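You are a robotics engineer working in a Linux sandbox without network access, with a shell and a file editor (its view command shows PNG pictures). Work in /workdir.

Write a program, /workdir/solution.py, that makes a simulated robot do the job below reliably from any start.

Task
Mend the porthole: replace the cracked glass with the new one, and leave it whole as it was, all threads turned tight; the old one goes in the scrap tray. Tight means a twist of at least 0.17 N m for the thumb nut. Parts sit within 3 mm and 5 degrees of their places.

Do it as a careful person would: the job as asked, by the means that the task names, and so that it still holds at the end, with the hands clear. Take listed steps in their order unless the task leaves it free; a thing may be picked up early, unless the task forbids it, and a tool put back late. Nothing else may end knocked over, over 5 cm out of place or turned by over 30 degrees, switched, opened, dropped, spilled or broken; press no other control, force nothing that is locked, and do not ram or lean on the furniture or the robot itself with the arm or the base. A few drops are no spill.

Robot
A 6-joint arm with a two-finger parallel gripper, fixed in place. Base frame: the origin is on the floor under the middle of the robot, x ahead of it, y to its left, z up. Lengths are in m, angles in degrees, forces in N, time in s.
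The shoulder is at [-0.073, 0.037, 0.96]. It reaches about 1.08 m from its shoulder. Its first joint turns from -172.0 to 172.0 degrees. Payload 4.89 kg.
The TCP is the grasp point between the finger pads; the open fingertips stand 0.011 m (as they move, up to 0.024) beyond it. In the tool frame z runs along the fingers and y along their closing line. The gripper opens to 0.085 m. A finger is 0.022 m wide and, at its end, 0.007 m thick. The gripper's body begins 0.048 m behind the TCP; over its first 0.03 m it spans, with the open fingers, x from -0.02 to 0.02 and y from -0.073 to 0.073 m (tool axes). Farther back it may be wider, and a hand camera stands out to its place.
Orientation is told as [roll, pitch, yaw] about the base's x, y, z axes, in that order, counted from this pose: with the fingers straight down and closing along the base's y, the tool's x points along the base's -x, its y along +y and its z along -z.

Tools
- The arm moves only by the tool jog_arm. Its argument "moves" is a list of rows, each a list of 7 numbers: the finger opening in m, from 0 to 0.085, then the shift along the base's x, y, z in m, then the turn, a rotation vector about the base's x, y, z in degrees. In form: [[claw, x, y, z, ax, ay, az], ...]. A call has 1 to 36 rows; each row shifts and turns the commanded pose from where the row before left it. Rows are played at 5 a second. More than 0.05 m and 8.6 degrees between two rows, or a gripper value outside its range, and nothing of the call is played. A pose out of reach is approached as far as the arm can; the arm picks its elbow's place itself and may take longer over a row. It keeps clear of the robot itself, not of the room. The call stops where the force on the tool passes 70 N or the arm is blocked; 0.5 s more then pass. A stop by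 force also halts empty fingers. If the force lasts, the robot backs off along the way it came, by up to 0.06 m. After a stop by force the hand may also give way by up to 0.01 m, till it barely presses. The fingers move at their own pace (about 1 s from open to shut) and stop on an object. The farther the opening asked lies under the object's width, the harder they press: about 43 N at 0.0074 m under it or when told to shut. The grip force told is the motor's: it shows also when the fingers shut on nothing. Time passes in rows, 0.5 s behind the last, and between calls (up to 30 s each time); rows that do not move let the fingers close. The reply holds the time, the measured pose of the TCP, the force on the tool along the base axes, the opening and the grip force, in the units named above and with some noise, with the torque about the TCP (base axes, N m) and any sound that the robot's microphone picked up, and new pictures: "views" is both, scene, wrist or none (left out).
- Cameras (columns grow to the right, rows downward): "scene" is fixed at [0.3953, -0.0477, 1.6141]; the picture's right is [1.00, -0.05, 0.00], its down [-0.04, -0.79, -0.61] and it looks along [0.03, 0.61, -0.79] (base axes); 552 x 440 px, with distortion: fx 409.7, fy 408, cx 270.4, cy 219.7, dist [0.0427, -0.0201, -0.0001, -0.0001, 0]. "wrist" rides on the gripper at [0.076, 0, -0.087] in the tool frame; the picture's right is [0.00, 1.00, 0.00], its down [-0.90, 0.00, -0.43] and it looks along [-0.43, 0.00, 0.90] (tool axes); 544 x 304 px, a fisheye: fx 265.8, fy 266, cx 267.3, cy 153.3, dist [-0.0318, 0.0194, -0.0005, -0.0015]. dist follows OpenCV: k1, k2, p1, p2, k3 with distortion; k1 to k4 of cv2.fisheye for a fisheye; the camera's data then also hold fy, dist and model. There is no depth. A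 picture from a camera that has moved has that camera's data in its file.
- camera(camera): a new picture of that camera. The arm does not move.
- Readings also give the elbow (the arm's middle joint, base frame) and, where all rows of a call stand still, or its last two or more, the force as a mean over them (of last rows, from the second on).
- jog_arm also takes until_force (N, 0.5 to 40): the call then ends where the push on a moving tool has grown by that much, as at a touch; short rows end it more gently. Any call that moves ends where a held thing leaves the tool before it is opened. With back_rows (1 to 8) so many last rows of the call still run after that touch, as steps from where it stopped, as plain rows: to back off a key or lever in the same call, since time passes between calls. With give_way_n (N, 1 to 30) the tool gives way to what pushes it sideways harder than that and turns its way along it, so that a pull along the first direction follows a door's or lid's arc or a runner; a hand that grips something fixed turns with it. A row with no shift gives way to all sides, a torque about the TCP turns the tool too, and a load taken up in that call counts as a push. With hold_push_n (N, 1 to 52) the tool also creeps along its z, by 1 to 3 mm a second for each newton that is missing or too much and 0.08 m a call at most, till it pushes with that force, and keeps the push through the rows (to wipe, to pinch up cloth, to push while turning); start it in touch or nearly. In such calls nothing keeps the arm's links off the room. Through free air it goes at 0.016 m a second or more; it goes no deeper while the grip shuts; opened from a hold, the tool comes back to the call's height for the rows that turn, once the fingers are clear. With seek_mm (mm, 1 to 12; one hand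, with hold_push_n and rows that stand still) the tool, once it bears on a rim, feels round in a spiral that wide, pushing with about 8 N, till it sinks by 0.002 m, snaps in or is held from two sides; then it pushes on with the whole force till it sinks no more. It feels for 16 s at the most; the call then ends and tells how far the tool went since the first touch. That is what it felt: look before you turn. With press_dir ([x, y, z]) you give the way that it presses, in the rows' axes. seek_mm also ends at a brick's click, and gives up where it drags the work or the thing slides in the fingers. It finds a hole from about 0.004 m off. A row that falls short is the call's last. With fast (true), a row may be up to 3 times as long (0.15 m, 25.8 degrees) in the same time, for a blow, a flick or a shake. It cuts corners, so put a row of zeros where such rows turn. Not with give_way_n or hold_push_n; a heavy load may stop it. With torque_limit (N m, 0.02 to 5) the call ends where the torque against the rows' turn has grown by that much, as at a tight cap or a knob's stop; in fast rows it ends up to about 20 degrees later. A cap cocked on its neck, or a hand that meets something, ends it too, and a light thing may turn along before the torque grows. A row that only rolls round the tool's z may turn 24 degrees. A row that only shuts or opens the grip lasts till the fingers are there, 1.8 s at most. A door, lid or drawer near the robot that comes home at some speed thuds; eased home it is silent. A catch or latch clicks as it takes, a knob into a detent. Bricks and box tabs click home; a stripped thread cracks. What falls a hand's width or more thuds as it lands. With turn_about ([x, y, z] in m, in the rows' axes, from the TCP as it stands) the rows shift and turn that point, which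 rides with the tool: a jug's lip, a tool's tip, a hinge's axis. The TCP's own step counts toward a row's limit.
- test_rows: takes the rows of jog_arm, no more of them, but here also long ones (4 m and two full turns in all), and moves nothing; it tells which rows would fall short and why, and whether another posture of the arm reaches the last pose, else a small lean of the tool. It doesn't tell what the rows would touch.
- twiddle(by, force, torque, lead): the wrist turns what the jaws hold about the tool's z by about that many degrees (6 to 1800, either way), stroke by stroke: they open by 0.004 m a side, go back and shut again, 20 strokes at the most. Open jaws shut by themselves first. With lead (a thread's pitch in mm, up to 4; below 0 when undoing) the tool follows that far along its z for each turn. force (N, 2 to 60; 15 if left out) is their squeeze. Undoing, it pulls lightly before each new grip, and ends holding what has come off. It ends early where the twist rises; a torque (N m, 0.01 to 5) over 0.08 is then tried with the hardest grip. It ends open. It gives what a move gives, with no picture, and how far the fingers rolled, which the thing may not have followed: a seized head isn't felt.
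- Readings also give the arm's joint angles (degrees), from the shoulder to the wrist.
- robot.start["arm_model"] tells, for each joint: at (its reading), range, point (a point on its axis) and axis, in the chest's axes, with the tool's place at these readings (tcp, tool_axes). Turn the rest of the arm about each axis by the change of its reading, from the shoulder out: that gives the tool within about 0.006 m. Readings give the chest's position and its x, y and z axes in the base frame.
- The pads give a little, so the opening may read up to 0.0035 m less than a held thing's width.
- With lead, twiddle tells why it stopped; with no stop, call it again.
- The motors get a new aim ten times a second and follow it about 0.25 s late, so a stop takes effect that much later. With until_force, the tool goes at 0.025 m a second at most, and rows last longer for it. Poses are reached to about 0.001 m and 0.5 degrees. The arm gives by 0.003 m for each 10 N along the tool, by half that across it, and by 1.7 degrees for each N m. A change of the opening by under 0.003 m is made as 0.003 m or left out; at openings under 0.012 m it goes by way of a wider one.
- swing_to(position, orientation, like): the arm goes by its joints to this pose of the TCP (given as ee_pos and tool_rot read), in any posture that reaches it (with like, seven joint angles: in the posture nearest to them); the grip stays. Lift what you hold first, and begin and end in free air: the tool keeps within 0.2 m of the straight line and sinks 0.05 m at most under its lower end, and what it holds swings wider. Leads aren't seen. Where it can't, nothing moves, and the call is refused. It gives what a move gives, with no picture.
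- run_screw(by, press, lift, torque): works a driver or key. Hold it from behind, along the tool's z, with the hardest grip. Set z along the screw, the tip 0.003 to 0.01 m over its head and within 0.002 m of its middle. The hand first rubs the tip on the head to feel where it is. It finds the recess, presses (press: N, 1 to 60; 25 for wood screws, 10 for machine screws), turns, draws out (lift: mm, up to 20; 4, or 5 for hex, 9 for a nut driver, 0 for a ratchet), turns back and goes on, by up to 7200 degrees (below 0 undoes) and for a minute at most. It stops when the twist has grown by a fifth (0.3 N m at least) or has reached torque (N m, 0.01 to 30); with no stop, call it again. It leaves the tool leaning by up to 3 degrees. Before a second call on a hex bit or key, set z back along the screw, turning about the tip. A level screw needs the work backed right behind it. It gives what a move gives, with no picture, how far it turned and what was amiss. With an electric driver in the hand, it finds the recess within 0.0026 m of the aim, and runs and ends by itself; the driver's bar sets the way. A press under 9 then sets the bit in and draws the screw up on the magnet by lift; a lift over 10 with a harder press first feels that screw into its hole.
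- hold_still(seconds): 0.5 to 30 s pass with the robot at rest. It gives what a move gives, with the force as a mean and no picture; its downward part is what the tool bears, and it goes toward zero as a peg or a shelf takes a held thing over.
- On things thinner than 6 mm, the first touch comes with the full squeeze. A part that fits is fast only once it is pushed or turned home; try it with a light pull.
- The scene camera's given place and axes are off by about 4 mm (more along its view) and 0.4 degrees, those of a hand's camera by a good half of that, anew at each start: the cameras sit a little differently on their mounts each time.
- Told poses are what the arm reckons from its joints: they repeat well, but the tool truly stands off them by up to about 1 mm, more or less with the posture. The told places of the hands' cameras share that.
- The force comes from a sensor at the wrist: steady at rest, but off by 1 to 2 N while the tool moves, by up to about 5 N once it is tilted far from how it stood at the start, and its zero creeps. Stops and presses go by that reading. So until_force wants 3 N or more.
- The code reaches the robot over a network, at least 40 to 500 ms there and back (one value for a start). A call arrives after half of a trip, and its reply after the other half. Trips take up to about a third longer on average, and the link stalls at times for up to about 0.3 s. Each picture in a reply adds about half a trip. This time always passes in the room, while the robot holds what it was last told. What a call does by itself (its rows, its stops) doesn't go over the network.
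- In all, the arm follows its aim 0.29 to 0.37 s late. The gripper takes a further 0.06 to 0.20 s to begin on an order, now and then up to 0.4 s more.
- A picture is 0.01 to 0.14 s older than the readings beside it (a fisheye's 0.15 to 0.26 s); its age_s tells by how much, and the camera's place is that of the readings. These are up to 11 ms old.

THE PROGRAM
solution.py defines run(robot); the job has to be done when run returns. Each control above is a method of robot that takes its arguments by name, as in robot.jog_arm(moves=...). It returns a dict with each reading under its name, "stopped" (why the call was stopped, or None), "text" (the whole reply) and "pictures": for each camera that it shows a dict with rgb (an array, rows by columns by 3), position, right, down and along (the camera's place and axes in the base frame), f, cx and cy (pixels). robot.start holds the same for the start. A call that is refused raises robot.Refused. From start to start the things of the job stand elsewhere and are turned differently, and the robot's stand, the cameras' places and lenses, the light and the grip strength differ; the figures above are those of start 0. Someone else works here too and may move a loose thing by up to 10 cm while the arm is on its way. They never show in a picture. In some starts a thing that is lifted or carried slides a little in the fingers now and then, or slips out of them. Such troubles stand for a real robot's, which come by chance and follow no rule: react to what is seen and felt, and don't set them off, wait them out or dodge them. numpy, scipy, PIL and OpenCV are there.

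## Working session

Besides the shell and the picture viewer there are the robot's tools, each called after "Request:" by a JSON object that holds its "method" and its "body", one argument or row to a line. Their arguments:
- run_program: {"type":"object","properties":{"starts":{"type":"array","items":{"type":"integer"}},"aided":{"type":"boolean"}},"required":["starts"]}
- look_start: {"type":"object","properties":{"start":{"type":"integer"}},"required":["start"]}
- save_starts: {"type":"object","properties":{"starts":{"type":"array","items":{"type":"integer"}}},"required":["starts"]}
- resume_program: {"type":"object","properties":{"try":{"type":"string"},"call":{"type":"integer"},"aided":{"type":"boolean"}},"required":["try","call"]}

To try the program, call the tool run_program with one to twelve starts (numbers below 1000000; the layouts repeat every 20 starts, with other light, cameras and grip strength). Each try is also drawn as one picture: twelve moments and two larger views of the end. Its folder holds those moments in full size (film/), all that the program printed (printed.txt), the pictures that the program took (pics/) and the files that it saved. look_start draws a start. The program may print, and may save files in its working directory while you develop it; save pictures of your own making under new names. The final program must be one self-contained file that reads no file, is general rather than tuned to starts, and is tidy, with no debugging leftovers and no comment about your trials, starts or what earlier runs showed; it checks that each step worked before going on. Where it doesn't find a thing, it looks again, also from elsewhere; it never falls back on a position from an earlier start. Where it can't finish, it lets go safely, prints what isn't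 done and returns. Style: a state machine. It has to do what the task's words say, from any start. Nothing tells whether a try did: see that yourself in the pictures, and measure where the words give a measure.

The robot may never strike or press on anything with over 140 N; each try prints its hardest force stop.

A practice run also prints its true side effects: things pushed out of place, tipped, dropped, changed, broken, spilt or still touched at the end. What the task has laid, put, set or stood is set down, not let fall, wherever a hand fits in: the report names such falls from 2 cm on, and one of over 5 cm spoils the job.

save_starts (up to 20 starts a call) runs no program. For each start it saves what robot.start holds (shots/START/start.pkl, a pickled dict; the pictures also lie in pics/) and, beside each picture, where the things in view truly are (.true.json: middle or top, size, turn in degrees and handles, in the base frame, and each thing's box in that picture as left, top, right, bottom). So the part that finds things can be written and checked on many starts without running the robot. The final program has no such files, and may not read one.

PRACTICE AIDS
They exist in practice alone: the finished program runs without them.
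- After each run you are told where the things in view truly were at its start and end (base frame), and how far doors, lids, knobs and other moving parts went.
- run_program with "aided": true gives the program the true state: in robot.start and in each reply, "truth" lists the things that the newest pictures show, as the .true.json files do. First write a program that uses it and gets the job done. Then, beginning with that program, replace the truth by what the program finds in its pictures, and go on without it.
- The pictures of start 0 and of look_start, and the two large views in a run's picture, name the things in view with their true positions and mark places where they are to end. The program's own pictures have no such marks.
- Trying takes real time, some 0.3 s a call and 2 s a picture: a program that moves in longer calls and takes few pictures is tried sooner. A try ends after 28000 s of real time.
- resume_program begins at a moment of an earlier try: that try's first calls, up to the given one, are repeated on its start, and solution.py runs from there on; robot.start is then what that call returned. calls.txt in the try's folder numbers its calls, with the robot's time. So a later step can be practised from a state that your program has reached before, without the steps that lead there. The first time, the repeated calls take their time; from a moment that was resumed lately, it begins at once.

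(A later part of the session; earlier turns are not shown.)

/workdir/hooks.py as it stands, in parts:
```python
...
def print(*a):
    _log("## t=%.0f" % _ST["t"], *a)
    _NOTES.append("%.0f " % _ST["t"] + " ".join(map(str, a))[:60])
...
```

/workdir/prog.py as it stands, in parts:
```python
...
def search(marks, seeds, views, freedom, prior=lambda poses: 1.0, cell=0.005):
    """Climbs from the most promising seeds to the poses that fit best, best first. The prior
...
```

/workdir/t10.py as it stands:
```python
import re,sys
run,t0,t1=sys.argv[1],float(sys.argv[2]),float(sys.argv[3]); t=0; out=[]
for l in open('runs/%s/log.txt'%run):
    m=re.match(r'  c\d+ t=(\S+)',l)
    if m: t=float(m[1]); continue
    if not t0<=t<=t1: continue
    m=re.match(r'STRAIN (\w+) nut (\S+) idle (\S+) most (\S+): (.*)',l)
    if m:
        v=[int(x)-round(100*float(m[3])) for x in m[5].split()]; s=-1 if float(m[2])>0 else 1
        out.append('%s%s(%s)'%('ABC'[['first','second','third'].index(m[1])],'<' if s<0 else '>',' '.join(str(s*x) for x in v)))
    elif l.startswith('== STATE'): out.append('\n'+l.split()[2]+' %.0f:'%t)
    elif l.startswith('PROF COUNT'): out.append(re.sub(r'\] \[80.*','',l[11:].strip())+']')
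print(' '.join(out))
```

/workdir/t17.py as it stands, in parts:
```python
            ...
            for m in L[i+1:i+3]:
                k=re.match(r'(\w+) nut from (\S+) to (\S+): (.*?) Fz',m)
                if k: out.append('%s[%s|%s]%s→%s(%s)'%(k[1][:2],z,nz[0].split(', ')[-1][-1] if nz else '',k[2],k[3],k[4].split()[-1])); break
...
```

```bash
cd /workdir && for r in runs/020_start*; do echo "${r#runs/} $(grep -h PROF $r/log.txt | sed -E 's/PROF //; s/ nut from//; s/ Fz.*//; s/\[\(.*//; s/touch //' | grep -v '^low\|^catch\|^COUNT' | sed -E 's/: .*(( -?[0-9]+){4})$/:\1/; s/@[-0-9.]+//g' | cut -c1-50 | tr '\n' '|')"; done | cut -c1-430; sed -n '/def _touch/,/^def _[a-su-z]/p' x_exp4.py | cut -c1-200
```

```text
020_start280 knob tight 0.4 0.4|knob loose 0.3 0.3|bezel before 0.2 0.3|glass before -0.1 -0.1|glass old |glass after -0.1 -0.1|bezel after 0.5 0.5|knob after 0.3 0.3|knob after 0.3 0.3|first 2030 to 2195: 13 2 22 44|first 2195 to 2176: -21 -24 -21 -16|first 2176 to 2194: 21 25 24 46|NUTS seat ['137 z807', '-', '-'] |
020_start281 knob tight -0.1 -0.1|knob loose 0.1 0.1|bezel before -0.1 -0.1|glass before -0.4 -0.4|glass new |glass after -0.5 -0.5|bezel after -0.2 -0.2|knob after 0.1 0.1|first 2031 to 2351: 3 2 3 3|NUTS seat ['-60 z807', '-', '-'] |second 2030 to 2350: 25 20 10 11|NUTS seat ['-49 z807', '-57 z808', '-'] |third 2030 to 2350: 11 22 25 14|NUTS seat ['-24 z807', '-48 z808', '160 z808'] |knob end 0.1 0.1|
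020_start282 knob tight 0.2 0.1|knob loose -0.2 -0.2|bezel before -0.0 -0.0|glass before -0.6 -0.6|glass press |glass after -0.5 -0.5 -0.5|glass after after press -0.4 -0.4|bezel after -0.1 -0.1|knob after -0.2 -0.2 -0.2|knob after after press -0.2 -0.1|first 2030 to 2350: 2 3 3 4|NUTS seat ['-71 z807', '-', '-'] |second 2030 to 2200: 14 8 26 43|second 2200 to 2181: -1 2 -24 -19|second 2181 to 2220: 28 22 12 13|NUTS seat ['-68
020_start283 knob tight 0.5 0.5|knob loose 0.6 0.6|bezel before 0.4 0.3|glass before -0.0 -0.0|
020_start286 knob tight 0.6 0.6|knob loose 0.7 0.7|bezel before 0.6 0.6|glass before 0.0 0.0|glass oldturned |glass after 0.3 0.3|bezel after 0.6 0.6|knob after 0.4 0.4|first 2031 to 2180: 23 25 28 44|first 2180 to 2161: -14 -24 -22 -17|first 2161 to 2180: 23 17 27 44|NUTS seat ['121 z807', '-', '-'] |second 2030 to 2350: 36 30 20 8|NUTS seat ['121 z807', '124 z807', '-'] |third 2031 to 2184: 4 24 28 44|third 2184 to 2166: -19
020_start289 knob tight 0.3 0.3|knob loose 0.2 0.2|bezel before 0.5 0.4|glass before -0.3 -0.3|glass press |glass after -0.2 -0.2 -0.2|glass after after press -0.1 -0.1|bezel after 0.0 0.0|knob after 0.3 0.3 0.2|knob after after press 0.3 0.3|first 2031 to 2350: 4 3 5 2|NUTS seat ['-65 z807', '-', '-'] |second 2030 to 2224: 12 12 32 40|second 2224 to 2206: -12 -23 -20 -18|second 2206 to 2245: 29 24 13 3|NUTS seat ['-59 z807', 
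020_start290 knob tight 0.1 -0.0|knob loose -0.0 -0.0|bezel before -0.0 -0.0|glass before -0.5 -0.6|glass yaw |glass after -0.6 -0.6|bezel after -0.2 -0.2|knob after -0.1 -0.0|first 2030 to 2350: 4 5 4 4|NUTS seat ['-51 z807', '-', '-'] |second 2030 to 2245: 16 8 20 41|second 2245 to 2226: -15 -15 -18 -20|second 2226 to 2265: 10 18 12 9|NUTS seat ['-50 z807', '-153 z808', '-'] |
020_start291 knob tight 0.5 0.5|knob loose 0.6 0.6|bezel before 0.5 0.4|glass before -0.3 -0.3|glass old |glass after 0.1 0.1|bezel after 0.4 0.4|knob after 0.4 0.4|first 2030 to 2350: 10 9 25 31|NUTS seat ['134 z807', '-', '-'] |second 2030 to 2349: 2 19 32 25|NUTS seat ['134 z807', '144 z807', '-'] |third 2031 to 2200: 18 4 23 42|third 2200 to 2181: -19 -29 -27 -24|third 2181 to 2200: 23 28 28 41|NUTS seat ['134 z807', '144 
020_start292 knob tight 0.2 0.2|knob loose 0.4 0.4|bezel before 0.2 0.2|glass before -0.4 -0.4|glass new |glass after -0.3 -0.3|bezel after 0.3 0.3|knob after 0.2 0.2|first 2030 to 2350: 3 4 3 1|NUTS seat ['-63 z807', '-', '-'] |second 2030 to 2349: 5 11 13 22|NUTS seat ['-51 z807', '-171 z808', '-'] |third 2030 to 2349: 16 13 29 36|NUTS seat ['-49 z807', '-162 z808', '124 z807'] |knob end -0.0 -0.0|
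020_start293 knob tight 0.7 0.7|knob loose 0.6 0.6|bezel before 0.4 0.4|glass before 0.0 0.0|glass new |glass after 0.1 0.0|bezel after 0.1 0.1|knob after 0.4 0.5|first 2031 to 2351: 4 2 1 0|NUTS seat ['-75 z807', '-', '-'] |second 2031 to 2350: 14 -3 1 25|NUTS seat ['-57 z807', '-160 z808', '-'] |third 2030 to 2089: 18 6 27 41|third 2089 to 2070: -5 -5 -4 -4|third 2070 to 2110: 31 24 19 11|NUTS seat ['-43 z807', '-137 z808', 
def _touch(job, local, tag, press=0):
    arm, b = job.arm, job.bench
    hand = pose(apply(b.frame.where, local) + finger_reach(0) * UP, yaw_of(b.frame.where))
    arm.opening = 0.0
    arm.move(*b.travel(raised(hand, 0.004)))
    f0 = arm.robot.hold_still(seconds=1)["ft_force"][2]; out = []
    for force in (3, 4) + ((press,) if press else ()):
        arm.feel(raised(arm.aim, -0.009 - 0.0004 * force), force, 0.0007 if force < 9 else 0.002)
        arm.reading = o = arm.robot.hold_still(seconds=1)
        out.append("%.1f@%.1f" % (1000 * (o["ee_pos"][2] - hand[2, 3]), o["ft_force"][2] - f0))
    arm.move(raised(hand, 0.02))
    _log("PROF touch", tag, *out)
    if press: _touch(job, local, tag + " after press")
_MODE = {0: "old", 1: "new", 2: "press", 3: "yaw", 6: "oldturned", 12: "new", 9: "press", 10: "yaw", 11: "old", 13: "new"}
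def _after(name, fn, once=True):
```

```bash
cd /workdir && python3 - <<'EOF'
import re,glob
for run in sorted(glob.glob('runs/0[1-3]*_start*')):
    try: L=open(run+'/log.txt').read()
    except: continue
    mode=re.search(r'PROF MODE (.*)',L)
    best=[]
    for m in re.finditer(r'PROF (\w+) nut from (-?\d+) to (-?\d+): (.*?)(?: Fz.*)?$',L,re.M):
        a,b=int(m[2]),int(m[3])
        if a>1500: a-=2160;b-=2160
        v=[int(x) for x in m[4].split() if re.fullmatch(r'-?\d+',x)]
        if b>200 and b>a and v and min(sorted(v)[len(v)//2],99)<8: best.append('%s %d→%d: %s'%(m[1][:2],a,b,' '.join(map(str,v[-22:]))))
    if best: print(run[5:],mode[1] if mode else '',' || '.join(best[:2])[:300])
EOF
for r in runs/021_start*; do echo "${r#runs/} $(grep -h PROF $r/log.txt | sed -E 's/PROF //; s/ nut from//; s/ Fz.*//; s/\[\(.*//; s/touch //' | grep -v '^low\|^catch\|^knob' | sed -E 's/: .*(( -?[0-9]+){5})$/:\1/; s/@[-0-9.]+//g' | cut -c1-60 | tr '\n' '|')"; done | cut -c1-420
```

```text
021_start302  fi 190→510: 5 3 -2 3 5 2 4 4 3 8 3 4 4 4 4 4 3 5 8 4 1 4 || fi 510→830: 5 4 7 5 25 10 22 3 8 11 11 34 14 4 9 9 6 0 27 5 12 10
021_start313  fi 190→510: 5 3 4 7 3 4 4 4 3 5 3 5 7 3 4 5 4 3 3 6 4 8 || fi 510→829: 4 4 5 4 5 4 6 9 28 8 5 11 9 44 31 15 8 6 12 14 33 34
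030_start450 new_guard fi 187→379: 3 2 0 1 2 2 6 22 20 22 20 29
030_start453 latch fi 239→283: 0 2 3 3 10 12 7 22 37 || fi 216→366: 1 1 4 2 1 1 1 -1 0 1 2 3 4 1 1 1 1 1 1 2 4 1
021_start300 first 2031 to 2350: 19 28 16 22 28|NUTS seat ['137 z807', '-', '-'] |first 2350 to 2669: 19 24 15 20 25|NUTS seat ['137 z807', '-', '-'] |first 2669 to 2989: 22 29 16 20 28|first 2989 to 2959: -16 -26 -22 -19 -12|first 2959 to 3004: 37 29 16 16 8|NUTS seat ['137 z807', '-', '-'] |first 3004 to 3323: 21 29 17 20 29|first 3323 to 3294: -19 -24 -23 -17 -13|first 3294 to 3339: 36 28 24 16 4|NUTS seat ['137 z
021_start301 first 2030 to 2350: 8 38 26 10 39|first 2350 to 2321: -27 -25 -15 -12 -9|first 2321 to 2365: 23 38 32 24 18|NUTS seat ['123 z807', '-', '-'] |
021_start302 first 2031 to 2350: 3 5 3 5 2|NUTS seat ['-63 z807', '-', '-'] |first 2350 to 2670: 5 8 4 1 4|NUTS seat ['-23 z806', '-', '-'] |first 2670 to 2990: 0 27 5 12 10|first 2990 to 2961: -8 -8 -8 -7 -12|first 2961 to 3005: 10 8 7 5 32|NUTS seat ['55 z805', '-', '-'] |
021_start306 first 2030 to 2130: 2 3 3 2 2|second 2031 to 2130: 1 0 1 0 3|third 2030 to 2130: 2 4 3 8 7|NUTS round ['150 z808', '164 z807', '148 z807'] |first 2130 to 2149: 4 10 26 5|second 2130 to 2150: 3 4 4 7|third 2130 to 2150: 1 3 7 5|NUTS round ['130 z807', '144 z807', '128 z807'] |first 2149 to 2169: 2 3 2 5|second 2150 to 2170: 8 10 14 16|third 2150 to 2169: 7 11 16 27|NUTS round ['110 z807', '128 z807', '109
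021_start309 first 2030 to 2349: 34 33 11 32 32|first 2349 to 2320: -15 -26 -23 -19 -14|first 2320 to 2365: 41 34 25 10 11|NUTS seat ['134 z807', '-', '-'] |first 2365 to 2684: 31 33 14 33 33|first 2684 to 2655: -16 -26 -25 -20 -15|first 2655 to 2699: 41 33 24 15 10|NUTS seat ['134 z807', '-', '-'] |first 2699 to 3019: 32 33 14 32 33|first 3019 to 2990: -14 -24 -25 -20 -15|first 2990 to 3034: 40 33 24 13 9|NUTS seat 
021_start311 first 2031 to 2350: 35 32 15 34 32|first 2350 to 2321: -13 -23 -23 -18 -14|first 2321 to 2365: 40 30 23 13 14|NUTS seat ['139 z807', '-', '-'] |first 2365 to 2684: 32 32 14 31 30|first 2684 to 2655: -16 -25 -25 -19 -14|first 2655 to 2700: 39 31 25 15 12|NUTS seat ['139 z807', '-', '-'] |first 2700 to 3019: 33 31 14 33 30|first 3019 to 2990: -13 -25 -24 -18 -15|first 2990 to 3035: 39 31 23 13 12|NUTS seat
021_start312 twiddle first nut 0.83 0]] | fingers rolled: 572.0 | strokes|NUTS tw ['6 z806', '-', '-'] |twiddle second nut 0.8319 0]] | fingers rolled: 1.0 | stroke|NUTS tw ['20 z806', '-99 z811', '-'] |twiddle third nut 0.8319 0]] | fingers rolled: 28.0 | stroke|NUTS tw ['40 z806', '-89 z811', '-162 z810'] |twiddle first nut 0.8316 0]] | fingers rolled: 9.0 | strokes|NUTS tw ['39 z806', '-88 z811', '-161 z810'] |twi
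021_start313 first 2031 to 2350: 5 4 4 5 5|NUTS seat ['-53 z807', '-', '-'] |first 2350 to 2670: 3 3 6 4 8|NUTS seat ['-13 z806', '-', '-'] |first 2670 to 2989: 6 12 14 33 34|first 2989 to 2960: -12 -5 -3 -5 -6|first 2960 to 3004: 34 8 5 6 11|NUTS seat ['57 z805', '-', '-'] |first 3004 to 3324: 29 7 48 30 6|first 3324 to 3295: -11 -39 -36 -29 -21|first 3295 to 3339: 21 6 25 50 39|NUTS seat ['-26 z805', '-', '-'] |
```

```bash
cd /workdir && for x in "512 1100 1470" "515 1259 1530" "523 1207 1450" "519 1389 1590" "517 1504 1700" "522 1408 1650"; do set -- $x; echo "--$1"; python3 t10.py 040_start$1 $2 $3 | grep -v '^$' | cut -c1-420; done
```

```text
--512
A>(3 6 13 8 11 21 19) B>(5 10 10 19 29 42) C>(23 17 9 16 33) A>(26 38) 
test_nuts 1145: A>(23 41) A<(19 28) A>(33 35) B>(34) B<(12 9) B>(12 33) C>(20 22 22 40) C<(16 19) C>(25 36) B>(28) B<(12 12) B>(12 28) 
retighten_nuts 1207: B<(6 8 7 7 5 4) C<(17 17 14 15 13 7) A<(17 20 20 13 12 12) C<(7 12 4 3 1 3 3 1 2) B>(1 4 6 11 15 17 27 39 29) C>(1 3 4 3 3 14 32 35 30) 
tighten_nuts 1298: A>(7 17 25 27 35) B>(21 22 15 13 27 33) C>(21 20 15 13 30) 
test_nuts 1338: A>(9 27) A<(28 22) A>(30 32) B>(39) B<(20 36) B>(27 38) C>(31) C<(4 5) C>(3 35) C>(22 24 30) C<(22 20) C>(25 30) 
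slacken_nuts 1398: A<(34 31 26 23 21 15) B<(22 31 25 18 10 32) C<(13 12 8 7 6 8) A<(3 33 29 4 5 4) B<(3 4 2 2 3 3)
--515
A<(11 9 8 6 4 4) B<(22 23 21 15 13 5) C<(14 11 11 9 9 7) B<(8 13 3 4 3 3 3 3 3) A>(5 4 4 12 14 20 30 27 22) B>(1 2 3 5 3 11 24 27 24) 
tighten_nuts 1351: A>(17 16 11 17 10 13 15) B>(23 20 11 11 26 37) C>(10 9 16 21 23 28 35) A>(27 29 30) 
test_nuts 1406: A>(23 28) A<(12 24) A>(24 24) B>(12 20 28) B<(11 25) B>(25 25) C>(30) C<(20 33) C>(18 33) 
slacken_nuts 1454: A<(25 32 25 19 16 6) B<(23 24 26 22 17 14) C<(25 25 16 17 11 7) A<(12 26 22 17 8 27) B<(9 21 6 6 5 4)
--523
retighten_nuts 1207: C<(6 9 3 5 3 3) A<(9 14 8 7 8 5) B<(8 11 9 7 8 8) A>(3 4 7 9 12 19 38 33 22) C>(3 4 7 4 10 29 41 36 30) 
tighten_nuts 1282: A>(22 31) B>(7 22 25 29 33) C>(8 14 20 27 26 19 6) 
test_nuts 1320: A>(8 22 40) A<(25 44) A>(26 47) B>(7 12 35) B<(29 34) B>(32 43) C>(27) C<(11 16) C>(42 34) C>(31) C<(3 23) C>(44 32) 
slacken_nuts 1382: A<(31 29 26 33 34 27) B<(17 28 18 16 16 12) C<(16 34 25 24 24 17) A<(19 18 3 23 39 13)
--519
A<(5 7 3 4 3 6) C<(7 13 13 13 11 8) B<(8 20 17 37 15 7) B<(2 5 6 6 5 5 5 5 5) C>(1 3 3 7 8 16 27 24 10) A>(1 5 6 14 20 22 36 38 31) B>(11 12 5 5 8 7 12 16 16) 
tighten_nuts 1498: A>(24 21 11 14 29 38) B>(6 33) C>(26 36) 
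test_nuts 1533: A>(14 34) A<(34 35) A>(26 45) B>(25 39) B<(14 21) B>(28 40) C>(11 32) C<(25 34) C>(26 40)
--517
A<(-1 3 3 3 3 2) B<(12 12 16 8 9 11) C<(1 8 10 8 8 6) B<(1 10 4 4 3 4 4 2 5) A>(3 6 3 6 11 15 30 3 10) B>(2 2 5 2 3 17 28 0 5) 
tighten_nuts 1603: A>(8 15 21 25 30 32) B>(3 15 15 21 23 29 42) C>(2 19 21 27 31) 
test_nuts 1648: A>(12 32) A<(30 39) A>(29 49) B>(36) B<(25 20) B>(28 35) C>(15 14 36) C<(29 21) C>(34 40)
--522
C<(13 10 8 9 5 6) B<(18 21 13 11 8 11) A<(18 24 22 17 14 11) B<(2 20 1 3 3 4 3 3 2) C>(5 7 7 8 10 14 33 37 31) B>(-1 3 3 2 1 20 7 5 6) 
tighten_nuts 1526: A>(11 24 31) B>(5 10 11 19 23 31) C>(21 23 15 2 15 16 26) 
test_nuts 1578: A>(13 16 35) A<(31 38) A>(27 43) B>(27) B<(20 13) B>(21 28) C>(22 19 8 22 40) C<(23 39) C>(24 43)
```

```bash
cd /workdir && sed -n 46,100p x_exp9.py | grep -n -A14 "latch" | cut -c1-200 | tail -22; for r in 030_start449 030_start453 030_start455 031_start472 031_start473; do echo "== $r"; grep -h PROF runs/$r/log.txt | sed -E 's/PROF //; s/ nut from//; s/ Fz.*//; s/\(.(gasket| bezel| guard)., //g' | grep -v '^low\|^catch\|^MODE' | cut -c1-150 | head -9; done
```

```text
10-_ft.__name__ = "find_tray"; Job.find_tray = _ft
11-def _low(job, part, z):
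12-    part.seat = pose((0, 0, z)); job.bench.look_at(part); job.handler.take(part)
13-    h = job.handler.insert(part.seat, 0.006, yaw_of(job.bench.frame.where)); job.handler.release()
14-    part.seat = pose((0, 0, z + h)); part.fitted = True; job.bench.place(job.bench.frame, job.bench.frame.where)
15-    _log("PROF low", part.name, "%.1f" % (1000 * (z + h))); return z + h
--
39:    if _m() == "latch": return f(self)
40-    nuts = self.bench.nuts
41-    if not nuts[0].fitted: _thread(self, nuts[0])
42-    _deep(self, nuts[0], 1 if _m() in ("notray", "old_newtray") else 14)
43-_fn.__name__ = "fit_nuts"; Job.fit_nuts = _fn
44-def test_nuts(job):
45-    nuts, sp = job.bench.nuts, job.spanner
46-    _count(job, "stalled")
47-    for nut in nuts:
48-        sp.go_to(nut, 0); _prof(job, nut, 30, 5, go=False, limit=9); _prof(job, nut, -60, 5, go=False, limit=0.3); sp.let_go()
49-    _count(job, "tested")
50-    for _ in range(4):
51-        for nut in nuts[1:]:
52-            if _CNT[nut] - 2160 > -150: _prof(job, nut, 120, 10, limit=9); sp.let_go()
53-        _count(job, "eased")
== 030_start449
COUNT stalled [74, 13, 5] [807, 807, 807] [783, 0), 792, 0), 806, 0)] t=1138
first 74 to 43: -6 -10 -9 -8 -4 -6
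first 43 to 73: 6 6 9 11 18 42
second 13 to -17: -1 -8 -8 -5 -6 -5
second -17 to 17: 6 7 9 10 10 21 39
third 5 to -25: 0 -4 -3 -2 -3 -3
third -25 to 9: 4 3 5 5 8 16 33
COUNT tested [72, 13, 6] [807, 807, 807] [783, 0), 792, 0), 806, 0)] t=1207
second 13 to -107: -5 -6 -6 -15 -6 -3 -3 -3 -3 -4 -4 -4
== 030_start453
COUNT stalled [269, 35, 29] [808, 807, 807] [783, 0), 792, 0), 806, 0)] t=1369
first 269 to 239: 0 -1 -2 -3 -3 -2
first 239 to 283: 0 2 3 3 10 12 7 22 37
second 35 to 5: -4 -11 -28 -33 -27 -20
second 5 to 19: 16 27 34
third 29 to -1: -14 -4 -20 -16 -16 -18
third -1 to 18: 24 23 24 31
COUNT tested [266, 29, 31] [808, 807, 807] [783, 0), 792, 0), 806, 0)] t=1438
second 29 to -91: -9 -17 -9 -6 -4 -3 -4 -1 -3 -3 -4 -3
== 030_start455
COUNT stalled [68, 39, -1] [807, 807, 807] [783, 0), 792, 0), 806, 0)] t=1258
first 68 to 38: -2 -13 -8 -9 -8 -6
first 38 to 88: 6 8 10 11 14 27 22 12 10 32
second 39 to 9: -12 -20 -11 -11 -14 -11
second 9 to 38: 13 18 20 24 28 47
third -1 to -31: -2 -6 -5 -3 -3 -2
third -31 to 23: 5 1 3 5 6 15 24 17 4 23 38
COUNT tested [67, 38, 1] [807, 807, 807] [783, 0), 792, 0), 806, 0)] t=1348
second 38 to -82: 1 -21 -16 -12 -7 -6 -5 -1 -2 -4 -2 -4
== 031_start472
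COUNT down [-129] [808] [784, 0), 792, 0), 807, 0)] t=728
first -129 to 78: 1 0 3 3 0 0 4 2 2 2 1 -4 1 3 2 0 -4 3 1 0 3 1 5 3 16 38
first 78 to 39: -16 -2 -2 -5 -4 -6 -2 -4
first 39 to 108: 1 2 3 0 1 0 32 37 31 23 15 13 34 35
COUNT seat [65] [807] [784, 0), 792, 0), 807, 0)] t=793
COUNT down [-359, -130] [808, 808] [783, 0), 792, 0), 806, 0)] t=911
second -130 to -3: 0 4 3 1 5 2 4 4 5 3 3 4 5 13 20 27
second -3 to -42: -15 -5 -22 -24 -19 -15 -9 -4
second -42 to 27: 8 14 19 24 27 29 41 34 26 17 8 29 40 31
== 031_start473
COUNT down [-129] [808] [783, 0), 792, 0), 806, 0)] t=771
first -129 to 38: 3 3 3 3 0 2 1 2 1 3 3 3 4 2 2 7 11 20 2 21 31
first 38 to -2: -25 -29 -16 -16 -11 -6 -3 -4
first -2 to 68: 1 2 9 14 19 23 23 33 36 25 17 12 14 30
COUNT seat [20] [807] [783, 0), 792, 0), 806, 0)] t=828
COUNT down [-354, -130] [808, 808] [783, 0), 792, 0), 806, 0)] t=950
second -130 to -2: 2 1 1 2 2 1 3 1 2 0 1 0 4 8 18 23
second -2 to -42: -13 -10 -24 -20 -13 -10 -6 -5
second -42 to 28: 2 6 9 15 20 23 25 41 32 22 13 3 23 42
```

```bash
cd /workdir && grep -l "fast" x_*.py src_v*/f_job.py 2>/dev/null | tr '\n' ' '; grep -n "fast" x_*.py | cut -c1-260 | head; grep -lh "fast=True" runs/*/log.txt | tr '\n' ' '
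```

```text
x_exp6.py x_exp6.py:67:def _fast(job, n):
x_exp6.py:68:    try: _turn(job, n, -140, 70, fast=True)
x_exp6.py:69:    except job.arm.robot.Refused as e: _log("PROF refused", e); _turn(job, n, -75, 25, fast=True)
x_exp6.py:96:_PLAN = {0: [(_normal, 9), (_fast, 7)], 1: [(_fast, 9), (_rock, 6)], 2: [(_rock, 7), (_wiggle, 7)], 6: [(_wiggle, 8), (_push, 7)], 9: [(_push, 8), (_pull, 7)],
runs/022_start320/log.txt runs/022_start321/log.txt 
```

```bash
cd /workdir && sed -n 50,125p x_exp6.py | cut -c1-190; for r in 022_start320 022_start321; do echo == $r; grep -h PROF runs/$r/log.txt | sed -E 's/PROF //' | cut -c1-110 | tail -22; done; grep -m2 -B1 "fast=True" runs/022_start321/log.txt | cut -c1-170
```

```text
    job.arm.play(job.arm.roll_rows(angle, step), **k); job.spanner.let_go()
def _level(job):
    for _ in range(8):
        far = [n for n in job.bench.nuts if abs(_Y[n][1] + 35) > 12]
        if not far: break
        for n in sorted(far, key=lambda n: -_Y[n][1]): _turn(job, n, np.clip(_Y[n][1] + 35, -150, 150))
        _count(job, "level")
def _rounds(job, name, fn, rounds):
    for r in range(rounds):
        for n in job.bench.nuts: fn(job, n)
        _count(job, name)
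    for n in job.bench.nuts:
        job.spanner.turns_out[n] = 0.0; job.spanner.go_to(n, 0)
        _prof(job, n, 30, 5, limit=9, go=False); _prof(job, n, -50, 5, limit=9, go=False); job.spanner.let_go()
    _count(job, "tested")
def _normal(job, n): _turn(job, n, -60)
def _slow(job, n): _turn(job, n, -60, 4)
def _fast(job, n):
    try: _turn(job, n, -140, 70, fast=True)
    except job.arm.robot.Refused as e: _log("PROF refused", e); _turn(job, n, -75, 25, fast=True)
def _rock(job, n):
    _grip(job, n, -60); a = job.arm
    a.play((a.roll_rows(-48) + a.still() + a.roll_rows(24) + a.still()) * 3 + a.roll_rows(-48)); job.spanner.let_go()
def _wiggle(job, n):
    _grip(job, n, -40); a = job.arm; rows = []; last = np.zeros(3)
    for i in range(1, 17):
        now = polar(0.0015, 100 * i) * (i < 16); rows.append([a.opening, *np.round(now - last, 4).tolist(), 0, 0, -5]); last = now
    a.play(rows); job.spanner.let_go()
def _push(job, n): _turn(job, n, -70, 12, hold_push_n=8)
def _pull(job, n):
    _grip(job, n, -40); a = job.arm
    a.play([[a.opening, 0, 0, 0.0016, 0, 0, 0]] + a.roll_rows(-70, 12)); job.spanner.let_go()
def _twid(job, n):
    a = job.arm; job.spanner.turns_out[n] = 0.0; job.spanner.go_to(n, -60)
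    a.reading = o = a.robot.twiddle(by=70, force=60, torque=0.6, lead=1); a.aim = a.hand
    _log("PROF twiddle", o["text"].split("chest axes")[1].replace("\n", " | ")[56:]); job.spanner.let_go()
def _relieve(job, n):
    others = [m for m in job.bench.nuts if m is not n]
    for m in others: _turn(job, m, 35)
    _turn(job, n, -60, 12)
    for m in others: _turn(job, m, -60, 12)
def _regrip(job, n):
    a = job.arm; _grip(job, n, -40); rows = []
    for i in range(4):
        rows += a.roll_rows(-22, 11) + a.still() + [[0.03, 0, 0, 0, 0, 0, 0]] + [[n.squeeze, 0, 0, 0, 0, 0, 0]]
    a.play(rows); job.spanner.let_go()
_PLAN = {0: [(_normal, 9), (_fast, 7)], 1: [(_fast, 9), (_rock, 6)], 2: [(_rock, 7), (_wiggle, 7)], 6: [(_wiggle, 8), (_push, 7)], 9: [(_push, 8), (_pull, 7)],
         11: [(_pull, 8), (_twid, 6)], 12: [(_twid, 7), (_normal, 8)], 13: [(_normal, 2), (_relieve, 4)], 10: [(_normal, 2), (_relieve, 4)], 7: [(_regrip, 6), (_slow, 7)]}
def tighten_nuts(job):
    _count(job, "start"); plan = _ST.setdefault("plan", _PLAN[_ST["lay"]])
    while plan:
        fn, rounds = plan.pop(0)
        if fn is not _relieve: _level(job)
        _rounds(job, fn.__name__, fn, rounds)
Job.tighten_nuts = tighten_nuts
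def _ft(self, f=Job.find_tray): _ST.setdefault("lay", _layout()); return f(self)
_ft.__name__ = "find_tray"; Job.find_tray = _ft
def _cat(self, nut, f=Spanner.catches): _CNT[nut] = 0; return f(self, nut)
Spanner.catches = _cat
TIME_LIMIT = 1500
== 022_start320
third nut from 2001 to 2050: 3 4 6 5 9 17 29 22 16 5 Fz 1.2
COUNT tested [80, 35, -9] frame -97.0 t=1364
COUNT level [72, 18, -36] frame -97.0 t=1402
COUNT level [71, 17, -36] frame -97.0 t=1430
COUNT level [70, 17, -36] frame -97.0 t=1458
COUNT level [-3, -34, -36] frame -97.0 t=1484
COUNT level [-35, -34, -36] frame -97.0 t=1499
refused row 1 steps farther than a row can; nothing moved
refused row 1 steps farther than a row can; nothing moved
refused row 1 steps farther than a row can; nothing moved
COUNT _fast [40, 22, -8] frame -97.0 t=1562
refused row 1 steps farther than a row can; nothing moved
refused row 1 steps farther than a row can; nothing moved
refused row 1 steps farther than a row can; nothing moved
COUNT _fast [61, 38, -7] frame -97.0 t=1623
refused row 1 steps farther than a row can; nothing moved
refused row 1 steps farther than a row can; nothing moved
refused row 1 steps farther than a row can; nothing moved
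COUNT _fast [62, 39, -8] frame -97.0 t=1686
refused row 1 steps farther than a row can; nothing moved
refused row 1 steps farther than a row can; nothing moved
refused row 1 steps farther than a row can; nothing moved
== 022_start321
refused row 1 steps farther than a row can; nothing moved
refused row 1 steps farther than a row can; nothing moved
COUNT _fast [40, 27, 10] frame -84.0 t=983
refused row 1 steps farther than a row can; nothing moved
refused row 1 steps farther than a row can; nothing moved
refused row 1 steps farther than a row can; nothing moved
COUNT start [39, 32, 8] frame -82.0 t=1042
COUNT level [-35, -20, -35] frame -82.0 t=1080
COUNT level [-35, -35, -35] frame -82.0 t=1093
COUNT _rock [67, -7, 10] frame -82.0 t=1144
COUNT _rock [77, -6, 10] frame -82.0 t=1195
COUNT _rock [77, -5, 10] frame -82.0 t=1245
COUNT _rock [77, 24, 10] frame -82.0 t=1295
COUNT _rock [73, 25, 11] frame -81.0 t=1346
COUNT _rock [73, 24, 13] frame -81.0 t=1398
first nut from 2030 to 2001: -21 -28 -23 -15 -14 -32 Fz -0.7
first nut from 2001 to 2050: 28 33 27 23 16 9 24 34 30 25 Fz -0.2
second nut from 2030 to 2000: -18 -24 -16 -10 -27 -38 Fz -0.6
second nut from 2000 to 2049: 28 36 27 27 18 12 18 36 34 27 Fz -0.4
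third nut from 2030 to 2000: -16 5 -23 -12 -13 -9 Fz 0.3
third nut from 2000 to 2050: 14 20 23 33 28 34 33 30 21 15 Fz -0.7
COUNT tested [73, 24, 25] frame -81.0 t=1478
  c299 t=937.0 n=1  [0.5776, 0.3712, 0.8312] [0.1, 0.0, 54.9] F [1.9, 0.3, 0.3] Tz 0.0 w 0.0247 28.0 q7 -31.5 
  c300 t=938.7 n=3 fast=True [0.5777, 0.3708, 0.831] [0.1, 0.0, -19.9] F [1.7, -3.1, 0.3] Tz 0.18 w 0.0247 27.8 q7 43.4 
--
  c310 t=956.1 n=1  [0.5036, 0.4047, 0.8315] [0.1, -0.1, 58.2] F [-0.3, -0.5, 0.3] Tz 0.03 w 0.0247 33.8 q7 -28.7 
  c311 t=957.5 n=3 fast=True [0.5037, 0.4043, 0.8314] [0.0, -0.1, -16.2] F [-0.2, -0.8, -0.2] Tz 0.34 w 0.0244 32.1 q7 45.7 
```

```bash
cd /workdir && cat src/f_job.py && cat build.sh ed.py
```

```text
# ---------------------------------------------------------------------------------------------
# Turning the nuts
# ---------------------------------------------------------------------------------------------
THREAD = 6.0        # turns that a nut makes from its seat to the end of the stud's thread
PITCH = 0.001
SHORT = 0.36        # turns short of their seats from which the nuts are tightened by rounds
TIGHT = 0.185       # twist in N m that a nut has to hold: what the task asks for, and a margin
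FIRM = 0.26         # twist from which a nut is turned no further
KNURL = 30          # degrees from one flat of a nut's rim to the next
NOTCH = 45          # degrees from one place where a nut can bind on the guard to the next
PLAY = 30           # degrees that a nut turns freely between two such places
LOOSE_GRIP = 0.033  # opening at which the fingers swing round a nut without touching it


class Spanner:
    """Turns nuts on their studs in strokes of the wrist, and counts the turns."""

    def __init__(self, arm, bench):
        self.arm, self.bench = arm, bench
        self.turns_out = {nut: 0.0 for nut in bench.nuts}
        self.flats = {nut: 0.0 for nut in bench.nuts}   # wrist angles that meet the rims squarely
        self.idle = 0.0     # what the wrist reads as twist while the fingers touch nothing

    def hand_at(self, nut):
        """The hand's pose for turning a nut, at the present yaw."""
        place = apply(self.bench.frame.where @ nut.seat, nut.grip) + self.turns_out[nut] * PITCH * UP
        return pose(place, yaw_of(self.arm.aim))

    def go_to(self, nut, wrist):
        """Brings the open fingers round a nut, with the wrist at that angle."""
        arm = self.arm
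        arm.opening = LOOSE_GRIP
        arm.move(*self.bench.travel(raised(self.hand_at(nut), 0.024)))
        arm.roll_wrist(wrist)
        if arm.feel(self.hand_at(nut), 6, 0.003):
            raise Mishap("the fingers met something on their way to the %s" % nut.name)
        self.idle += (arm.reading["wrist_torque"][2] - self.idle) / 2

    def swing_back(self, wrist):
        self.arm.opening = LOOSE_GRIP
        self.arm.play(self.arm.still() + self.arm.roll_rows(self.arm.wrist - wrist))

    def stroke(self, nut, angle, step=ROLL_STEP, **guards):
        """Grips a nut and turns it by an angle (below 0 tightens). Tells whether torque ended that."""
        arm, wrist = self.arm, self.arm.wrist
        rows = []
        if arm.opening != nut.squeeze:
            rows = arm.rows([self.hand_at(nut)], 0.004)
            arm.opening = nut.squeeze
            rows += arm.still()
        stopped = arm.play(rows + arm.roll_rows(angle, step, PITCH * angle / 360), **guards)
        if abs(arm.width - nut.width) > 0.003:
            nut.fitted = False
            raise Mishap("the %s is not on its stud" % nut.name)
        self.turns_out[nut] = float(np.clip(self.turns_out[nut] + (wrist - arm.wrist) / 360, 0, THREAD))
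        return stopped

    def comes_off(self):
        """Tries the gripped nut with a light pull."""
        return not self.arm.feel(raised(self.arm.aim, 0.004), 5)

    @property
    def twist(self):
        """What the fingers exert on the nut, in the tightening sense."""
        return self.arm.reading["wrist_torque"][2] - self.idle

    def let_go(self, nut):
        self.flats[nut] = (self.arm.wrist - 15 * self.twist) % KNURL
        self.arm.set_fingers(LOOSE_GRIP)
        self.arm.move(raised(self.arm.aim, 0.024))

    def undo(self, nut):
        """Turns a nut till it comes off; it is then in the fingers."""
        self.go_to(nut, WRIST_LIMIT)
        for _ in range(12):
            self.stroke(nut, self.arm.wrist + WRIST_LIMIT)
            if self.turns_out[nut] > THREAD - 0.8 and self.comes_off():
                self.turns_out[nut] = THREAD
                return
            self.swing_back(WRIST_LIMIT)
        raise Mishap("the %s does not come off" % nut.name)

    def catches(self, nut):
        """Gives a nut on the end of its stud the first strokes. Tells whether it then holds."""
        self.stroke(nut, self.arm.wrist - WRIST_LIMIT, torque_limit=0.2)
        return not self.comes_off()

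    def run_down(self, nut):
        """Turns a nut down to a little short of its seat."""
        for _ in range(12):
            if self.is_down(nut):
                return
            self.swing_back(-WRIST_LIMIT)
            angle = min(2 * WRIST_LIMIT, 360 * (self.turns_out[nut] - SHORT))
            self.stroke(nut, -angle, torque_limit=0.3)
        raise Mishap("the %s is stuck on its thread" % nut.name)

    def is_down(self, nut):
        return self.turns_out[nut] < SHORT + 0.03

    def strain(self, nut, angle, limit=np.inf):
        """Turns a nut by an angle in small steps, or till it resists with the limit. Tells the
        greatest twist that was felt."""
        way, most = np.sign(angle), 0.0
        for _ in range(int(abs(angle) / 5)):
            self.stroke(nut, 5 * way)
            most = max(most, -way * self.twist)
            if most > limit:
                break
        return most

    def turn(self, nut, angle, limit=np.inf):
        """Goes to a nut and strains it. Tells whether it felt firm."""
        self.go_to(nut, self.flats[nut])
        most = self.strain(nut, angle, limit)
        self.let_go(nut)
        return most > FIRM

    def tighten_by_rounds(self, nuts):
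        """Goes round and round the nuts, so that the parts under them are not drawn askew."""
        for _ in range(15):
            nuts = [nut for nut in nuts if not self.turn(nut, -35, FIRM + 0.04)]

    def slacken_by_rounds(self, nuts):
        """Tells whether all the nuts turn freely in the end."""
        firm = [sum(self.turn(nut, PLAY) for nut in nuts) for _ in range(5)]
        return not any(firm[-2:])

    def holding(self, nut):
        """Turns a nut as hard as the fingers can, and tells the twist that it then takes to start
        it back. That counts only if the nut is firm again at the same place."""
        self.go_to(nut, self.flats[nut] - 4 * KNURL)
        held = 0.0
        for _ in range(2):
            self.stroke(nut, -2 * KNURL)
            self.strain(nut, -35, FIRM)
            back = self.strain(nut, 10)
            if self.strain(nut, -10) > FIRM - 0.03:
                held = back
                break
        self.let_go(nut)
        return held


# ---------------------------------------------------------------------------------------------
# The job, as a state machine. Each state looks, does one step, checks it and names the next
# state. After a mishap the hand is freed, and the same state starts again from what it then sees.
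# ---------------------------------------------------------------------------------------------
TIME_LIMIT = 8000
STEP_LIMIT = 250
TEST_LIMIT = 15
STEPS = ("find porthole", "find tray", "find new glass", "remove nuts", "remove guard",
         "remove bezel", "remove gasket", "scrap old glass", "fit new glass", "fit gasket",
         "fit bezel", "fit guard", "fit nuts", "tighten nuts")


def title(state):
    return state.__name__.replace("_", " ")


class Job:
    def __init__(self, robot):
        self.arm = Arm(robot)
        self.bench = Bench(self.arm)
        self.handler = Handler(self.arm, self.bench)
        self.spanner = Spanner(self.arm, self.bench)
        self.mishaps = (Mishap, robot.Refused)
        self.to_remove = list(self.bench.nuts)
        self.held_twists = {}   # what each nut held when it was last tested
        self.tests = 0
        self.to_do = STEPS
        self.pending = None     # the last state that was entered, other than recover

    def run(self, state):
        for _ in range(STEP_LIMIT):
            if state is None or self.arm.reading["time"] > TIME_LIMIT:
                break
            if state != self.recover:
                self.pending = state
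            if title(state) in STEPS:
                self.to_do = STEPS[STEPS.index(title(state)):]
            try:
                state = state()
            except self.mishaps as mishap:
                print("%s: %s" % (title(state), mishap))
                if isinstance(mishap, Dropped):
                    self.handler.part_with()
                state = self.recover
        self.finish()

    def finish(self):
        if self.to_do:
            print("Not done: " + ", ".join(self.to_do))
        else:
            print("Done: the porthole has its new glass and is tight; the old glass is in the tray.")
        try:
            self.free_hand()
            clear = pose(pulled_in(self.arm.aim[:3, 3], 0.85), yaw_of(self.arm.aim))
            clear[2, 3] = TABLE + 0.22
            self.arm.move(*self.bench.travel(clear))
        except self.mishaps as mishap:
            print("The hand is not clear: %s" % mishap)

    def free_hand(self):
        """Ends with the fingers empty and drawn back; a part in them is set down first."""
        handler = self.handler
        if handler.held is not None:
            try:
                handler.lift()
                handler.park()
                return
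            except Dropped:
                handler.part_with()
            except Mishap:
                if handler.held is not None:
                    self.arm.feel(raised(self.arm.aim, -0.1), 4)
        if handler.held is not None or self.arm.aim[2, 3] < TABLE + HOVER + 0.02:
            handler.release()

    def put_aside(self, part):
        """One step towards having a part lie flat beside the frame. Tells whether it does."""
        self.bench.look_at(part)
        if self.bench.lies_aside(part):
            return True
        if not part.fitted:
            self.bench.shun(part)
        if isinstance(part, Nut) and part.fitted:
            self.spanner.undo(part)
            self.handler.held, self.handler.grip, part.fitted = part, pose(-np.array(part.grip)), False
            self.handler.lift()
        else:
            self.handler.take(part)
        self.handler.park()
        return False

    def fit(self, part, tolerance):
        """Takes a part that has just been looked at, and sets it on its seat."""
        self.handler.take(part)
        if self.handler.insert(part.seat, tolerance, yaw_of(self.bench.frame.where)) < -0.002:
            raise Mishap("the %s finds nothing to rest on" % part.name)
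        self.handler.release()
        if not self.bench.sits_right(part):
            raise Mishap("the %s does not sit right" % part.name)

    def by_binding(self):
        """The nuts, from the one that bears most at the last place where it binds short of tight."""
        return sorted(self.held_twists, key=lambda nut: -(self.held_twists[nut] % TIGHT))

    # -- States ----------------------------------------------------------------------------------
    def recover(self):
        self.free_hand()
        if self.bench.surveys:
            self.bench.check(self.bench.frame)
        return self.pending

    def find_porthole(self):
        self.bench.discover()
        self.bench.calibrate()
        return self.find_tray

    def find_tray(self):
        self.bench.survey()
        if self.bench.tray.where is None:
            raise Mishap("the scrap tray is not to be found")
        return self.find_new_glass

    def find_new_glass(self):
        self.bench.locate(self.bench.new_glass)
        return self.remove_nuts

    def remove_nuts(self):
        if self.put_aside(self.to_remove[0]):
            self.to_remove.pop(0)
        return self.remove_nuts if self.to_remove else self.remove_guard

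    def remove_guard(self):
        if self.bench.guard.fitted:
            self.bench.survey()
        return self.remove_bezel if self.put_aside(self.bench.guard) else self.remove_guard

    def remove_bezel(self):
        if not self.put_aside(self.bench.bezel):
            return self.remove_bezel
        self.bench.gasket.fitted = False
        if not self.bench.gasket_clings():
            return self.remove_gasket
        self.bench.gasket.where = None
        return self.scrap_old_glass

    def remove_gasket(self):
        return self.scrap_old_glass if self.put_aside(self.bench.gasket) else self.remove_gasket

    def scrap_old_glass(self):
        bench, handler = self.bench, self.handler
        glass, tray = bench.old_glass, bench.tray
        bench.check(tray)
        bench.look_at(glass)
        inside = np.linalg.inv(tray.where) @ glass.where
        if np.all(np.abs(inside[:3, 3]) < (0.04, 0.045, 0.012)):
            glass.holder, glass.seat, glass.fitted = tray, inside, True
            return self.fit_new_glass
        handler.take(glass)
        middle = tray.where[:3, 3] + tray.floor * UP
        options = [(50 * inward + abs(pitch) / 8,
                    handler.resting(middle - polar(inward, yaw), yaw, pitch))
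                   for yaw in yaw_of(tray.where) + np.arange(0, 360, 90)
                   for inward in (0, 0.012, 0.022) for pitch in (0, -8, -15)]
        handler.set_down(handler.choose(options, glass))
        return self.scrap_old_glass

    def fit_new_glass(self):
        self.bench.look_at(self.bench.new_glass)
        self.fit(self.bench.new_glass, 0.0022)
        return self.fit_bezel if self.bench.gasket.where is None else self.fit_gasket

    def fit_gasket(self):
        bench, gasket = self.bench, self.bench.gasket
        bench.look_at(gasket)
        if apart(gasket.where, bench.frame.where @ gasket.seat) > 0.005 or not bench.sits_right(gasket):
            self.fit(gasket, 0.0037)
        return self.fit_bezel

    def fit_bezel(self):
        bench = self.bench
        if not self.put_aside(bench.bezel):
            return self.fit_bezel
        if bench.gasket_clings():
            bench.gasket.where = raised(bench.bezel.where, -Bezel.belly)
        elif not bench.gasket.fitted:
            return self.fit_gasket
        bench.gasket.fitted = False
        self.fit(bench.bezel, 0.003)
        bench.gasket.fitted = True
        return self.fit_guard

    def fit_guard(self):
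        self.bench.look_at(self.bench.guard)
        self.fit(self.bench.guard, 0.003)
        return self.fit_nuts

    def fit_nuts(self):
        arm, bench, handler, spanner = self.arm, self.bench, self.handler, self.spanner
        nut = next((nut for nut in bench.nuts if not (nut.fitted and spanner.is_down(nut))), None)
        if nut is None:
            return self.level_nuts
        bench.look_at(nut)
        if nut.fitted:
            spanner.go_to(nut, -WRIST_LIMIT)
        else:
            handler.take(nut)
            if max(tilt_of(nut.where), tilt_of(handler.grip)) > 2:
                handler.park()
                return self.fit_nuts
            start = raised(nut.seat, THREAD * PITCH)
            yaw = arm.heading(apply(bench.frame.where, start[:3, 3])) + 155
            handler.insert(start, 0.0018, yaw - (RANDOM.uniform(0, NOTCH) if self.tests else 0))
            spanner.turns_out[nut] = THREAD
        if spanner.turns_out[nut] > THREAD - 0.5 and not spanner.catches(nut):
            handler.held, handler.grip, nut.fitted = nut, pose(-np.array(nut.grip)), False
            raise Mishap("the thread of the %s did not catch" % nut.name)
        handler.held, nut.fitted = None, True
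        spanner.run_down(nut)
        spanner.let_go(nut)
        bench.check(bench.frame)
        return self.fit_nuts

    def level_nuts(self):
        """Settles the parts, and feels for a nut that stands higher than its count of turns says."""
        self.handler.press(self.bench.guard, 25)
        heights = {nut: self.handler.press(nut, 4) for nut in self.bench.nuts}
        nut = max(heights, key=heights.get)
        behind = (heights[nut] - min(heights.values())) / PITCH
        if behind < 0.5:
            return self.tighten_nuts
        self.spanner.turns_out[nut] = min(SHORT + behind, THREAD)
        return self.fit_nuts

    def tighten_nuts(self):
        self.spanner.tighten_by_rounds(self.bench.nuts)
        return self.test_nuts

    def test_nuts(self):
        self.bench.check(self.bench.frame)
        held = self.held_twists = dict.fromkeys(self.bench.nuts, 0.0)
        for nut in 2 * list(held):
            if held[nut] <= TIGHT:
                held[nut] = self.spanner.holding(nut)
        print("The nuts hold at least %.2f, %.2f and %.2f N m." % tuple(held.values()))
        self.tests += 1
        if min(held.values()) > TIGHT:
            self.to_do = ()
        if not self.to_do or self.tests == TEST_LIMIT:
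            return None
        return self.retighten_nuts if self.tests % 3 else self.slacken_nuts

    def retighten_nuts(self):
        """A nut that feels firm but does not hold binds on the guard. It gets past that place
        while little load is on: so all are eased, and the one that binds hardest goes first."""
        spanner, held = self.spanner, self.held_twists
        order = self.by_binding()
        behind = [nut for nut in order if held[nut] <= TIGHT]
        for nut in sorted(held, key=held.get):
            spanner.turn(nut, PLAY)
        if order[-1] not in behind:
            spanner.turn(order[-1], NOTCH)
            behind.append(order[-1])
        for nut in behind:
            spanner.turn(nut, -NOTCH)
        return self.tighten_nuts

    def slacken_nuts(self):
        free = self.spanner.slacken_by_rounds(self.bench.nuts)
        return self.take_off_nut if free else self.tighten_nuts

    def take_off_nut(self):
        """Started anew on its thread, a nut binds at other places."""
        self.to_do = STEPS[-2:]
        return self.fit_nuts if self.put_aside(self.by_binding()[0]) else self.take_off_nut


def run(robot):
    job = Job(robot)
    job.run(job.find_porthole)
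cd /workdir; cat src/*.py > prog.py; cat prog.py hooks.py $1 > solution.py; python3 -c "import ast;ast.parse(open('solution.py').read())"; python3 -m pyflakes prog.py 2>/dev/null; wc -l prog.py
def sub(f,a,b,n=1):
    s=open(f).read(); assert s.count(a)>=1,(f,a); open(f,'w').write(s.replace(a,b) if n==0 else s.replace(a,b,n))
def between_(f,a,b,new):
    s=open(f).read(); i=s.index(a); j=s.index(b,i+1); open(f,'w').write(s[:i]+new+s[j:])
A,B,C,D,E,F=['src/'+x for x in('a_vision.py','b_things.py','c_arm.py','d_find.py','e_hand.py','f_job.py')]
```

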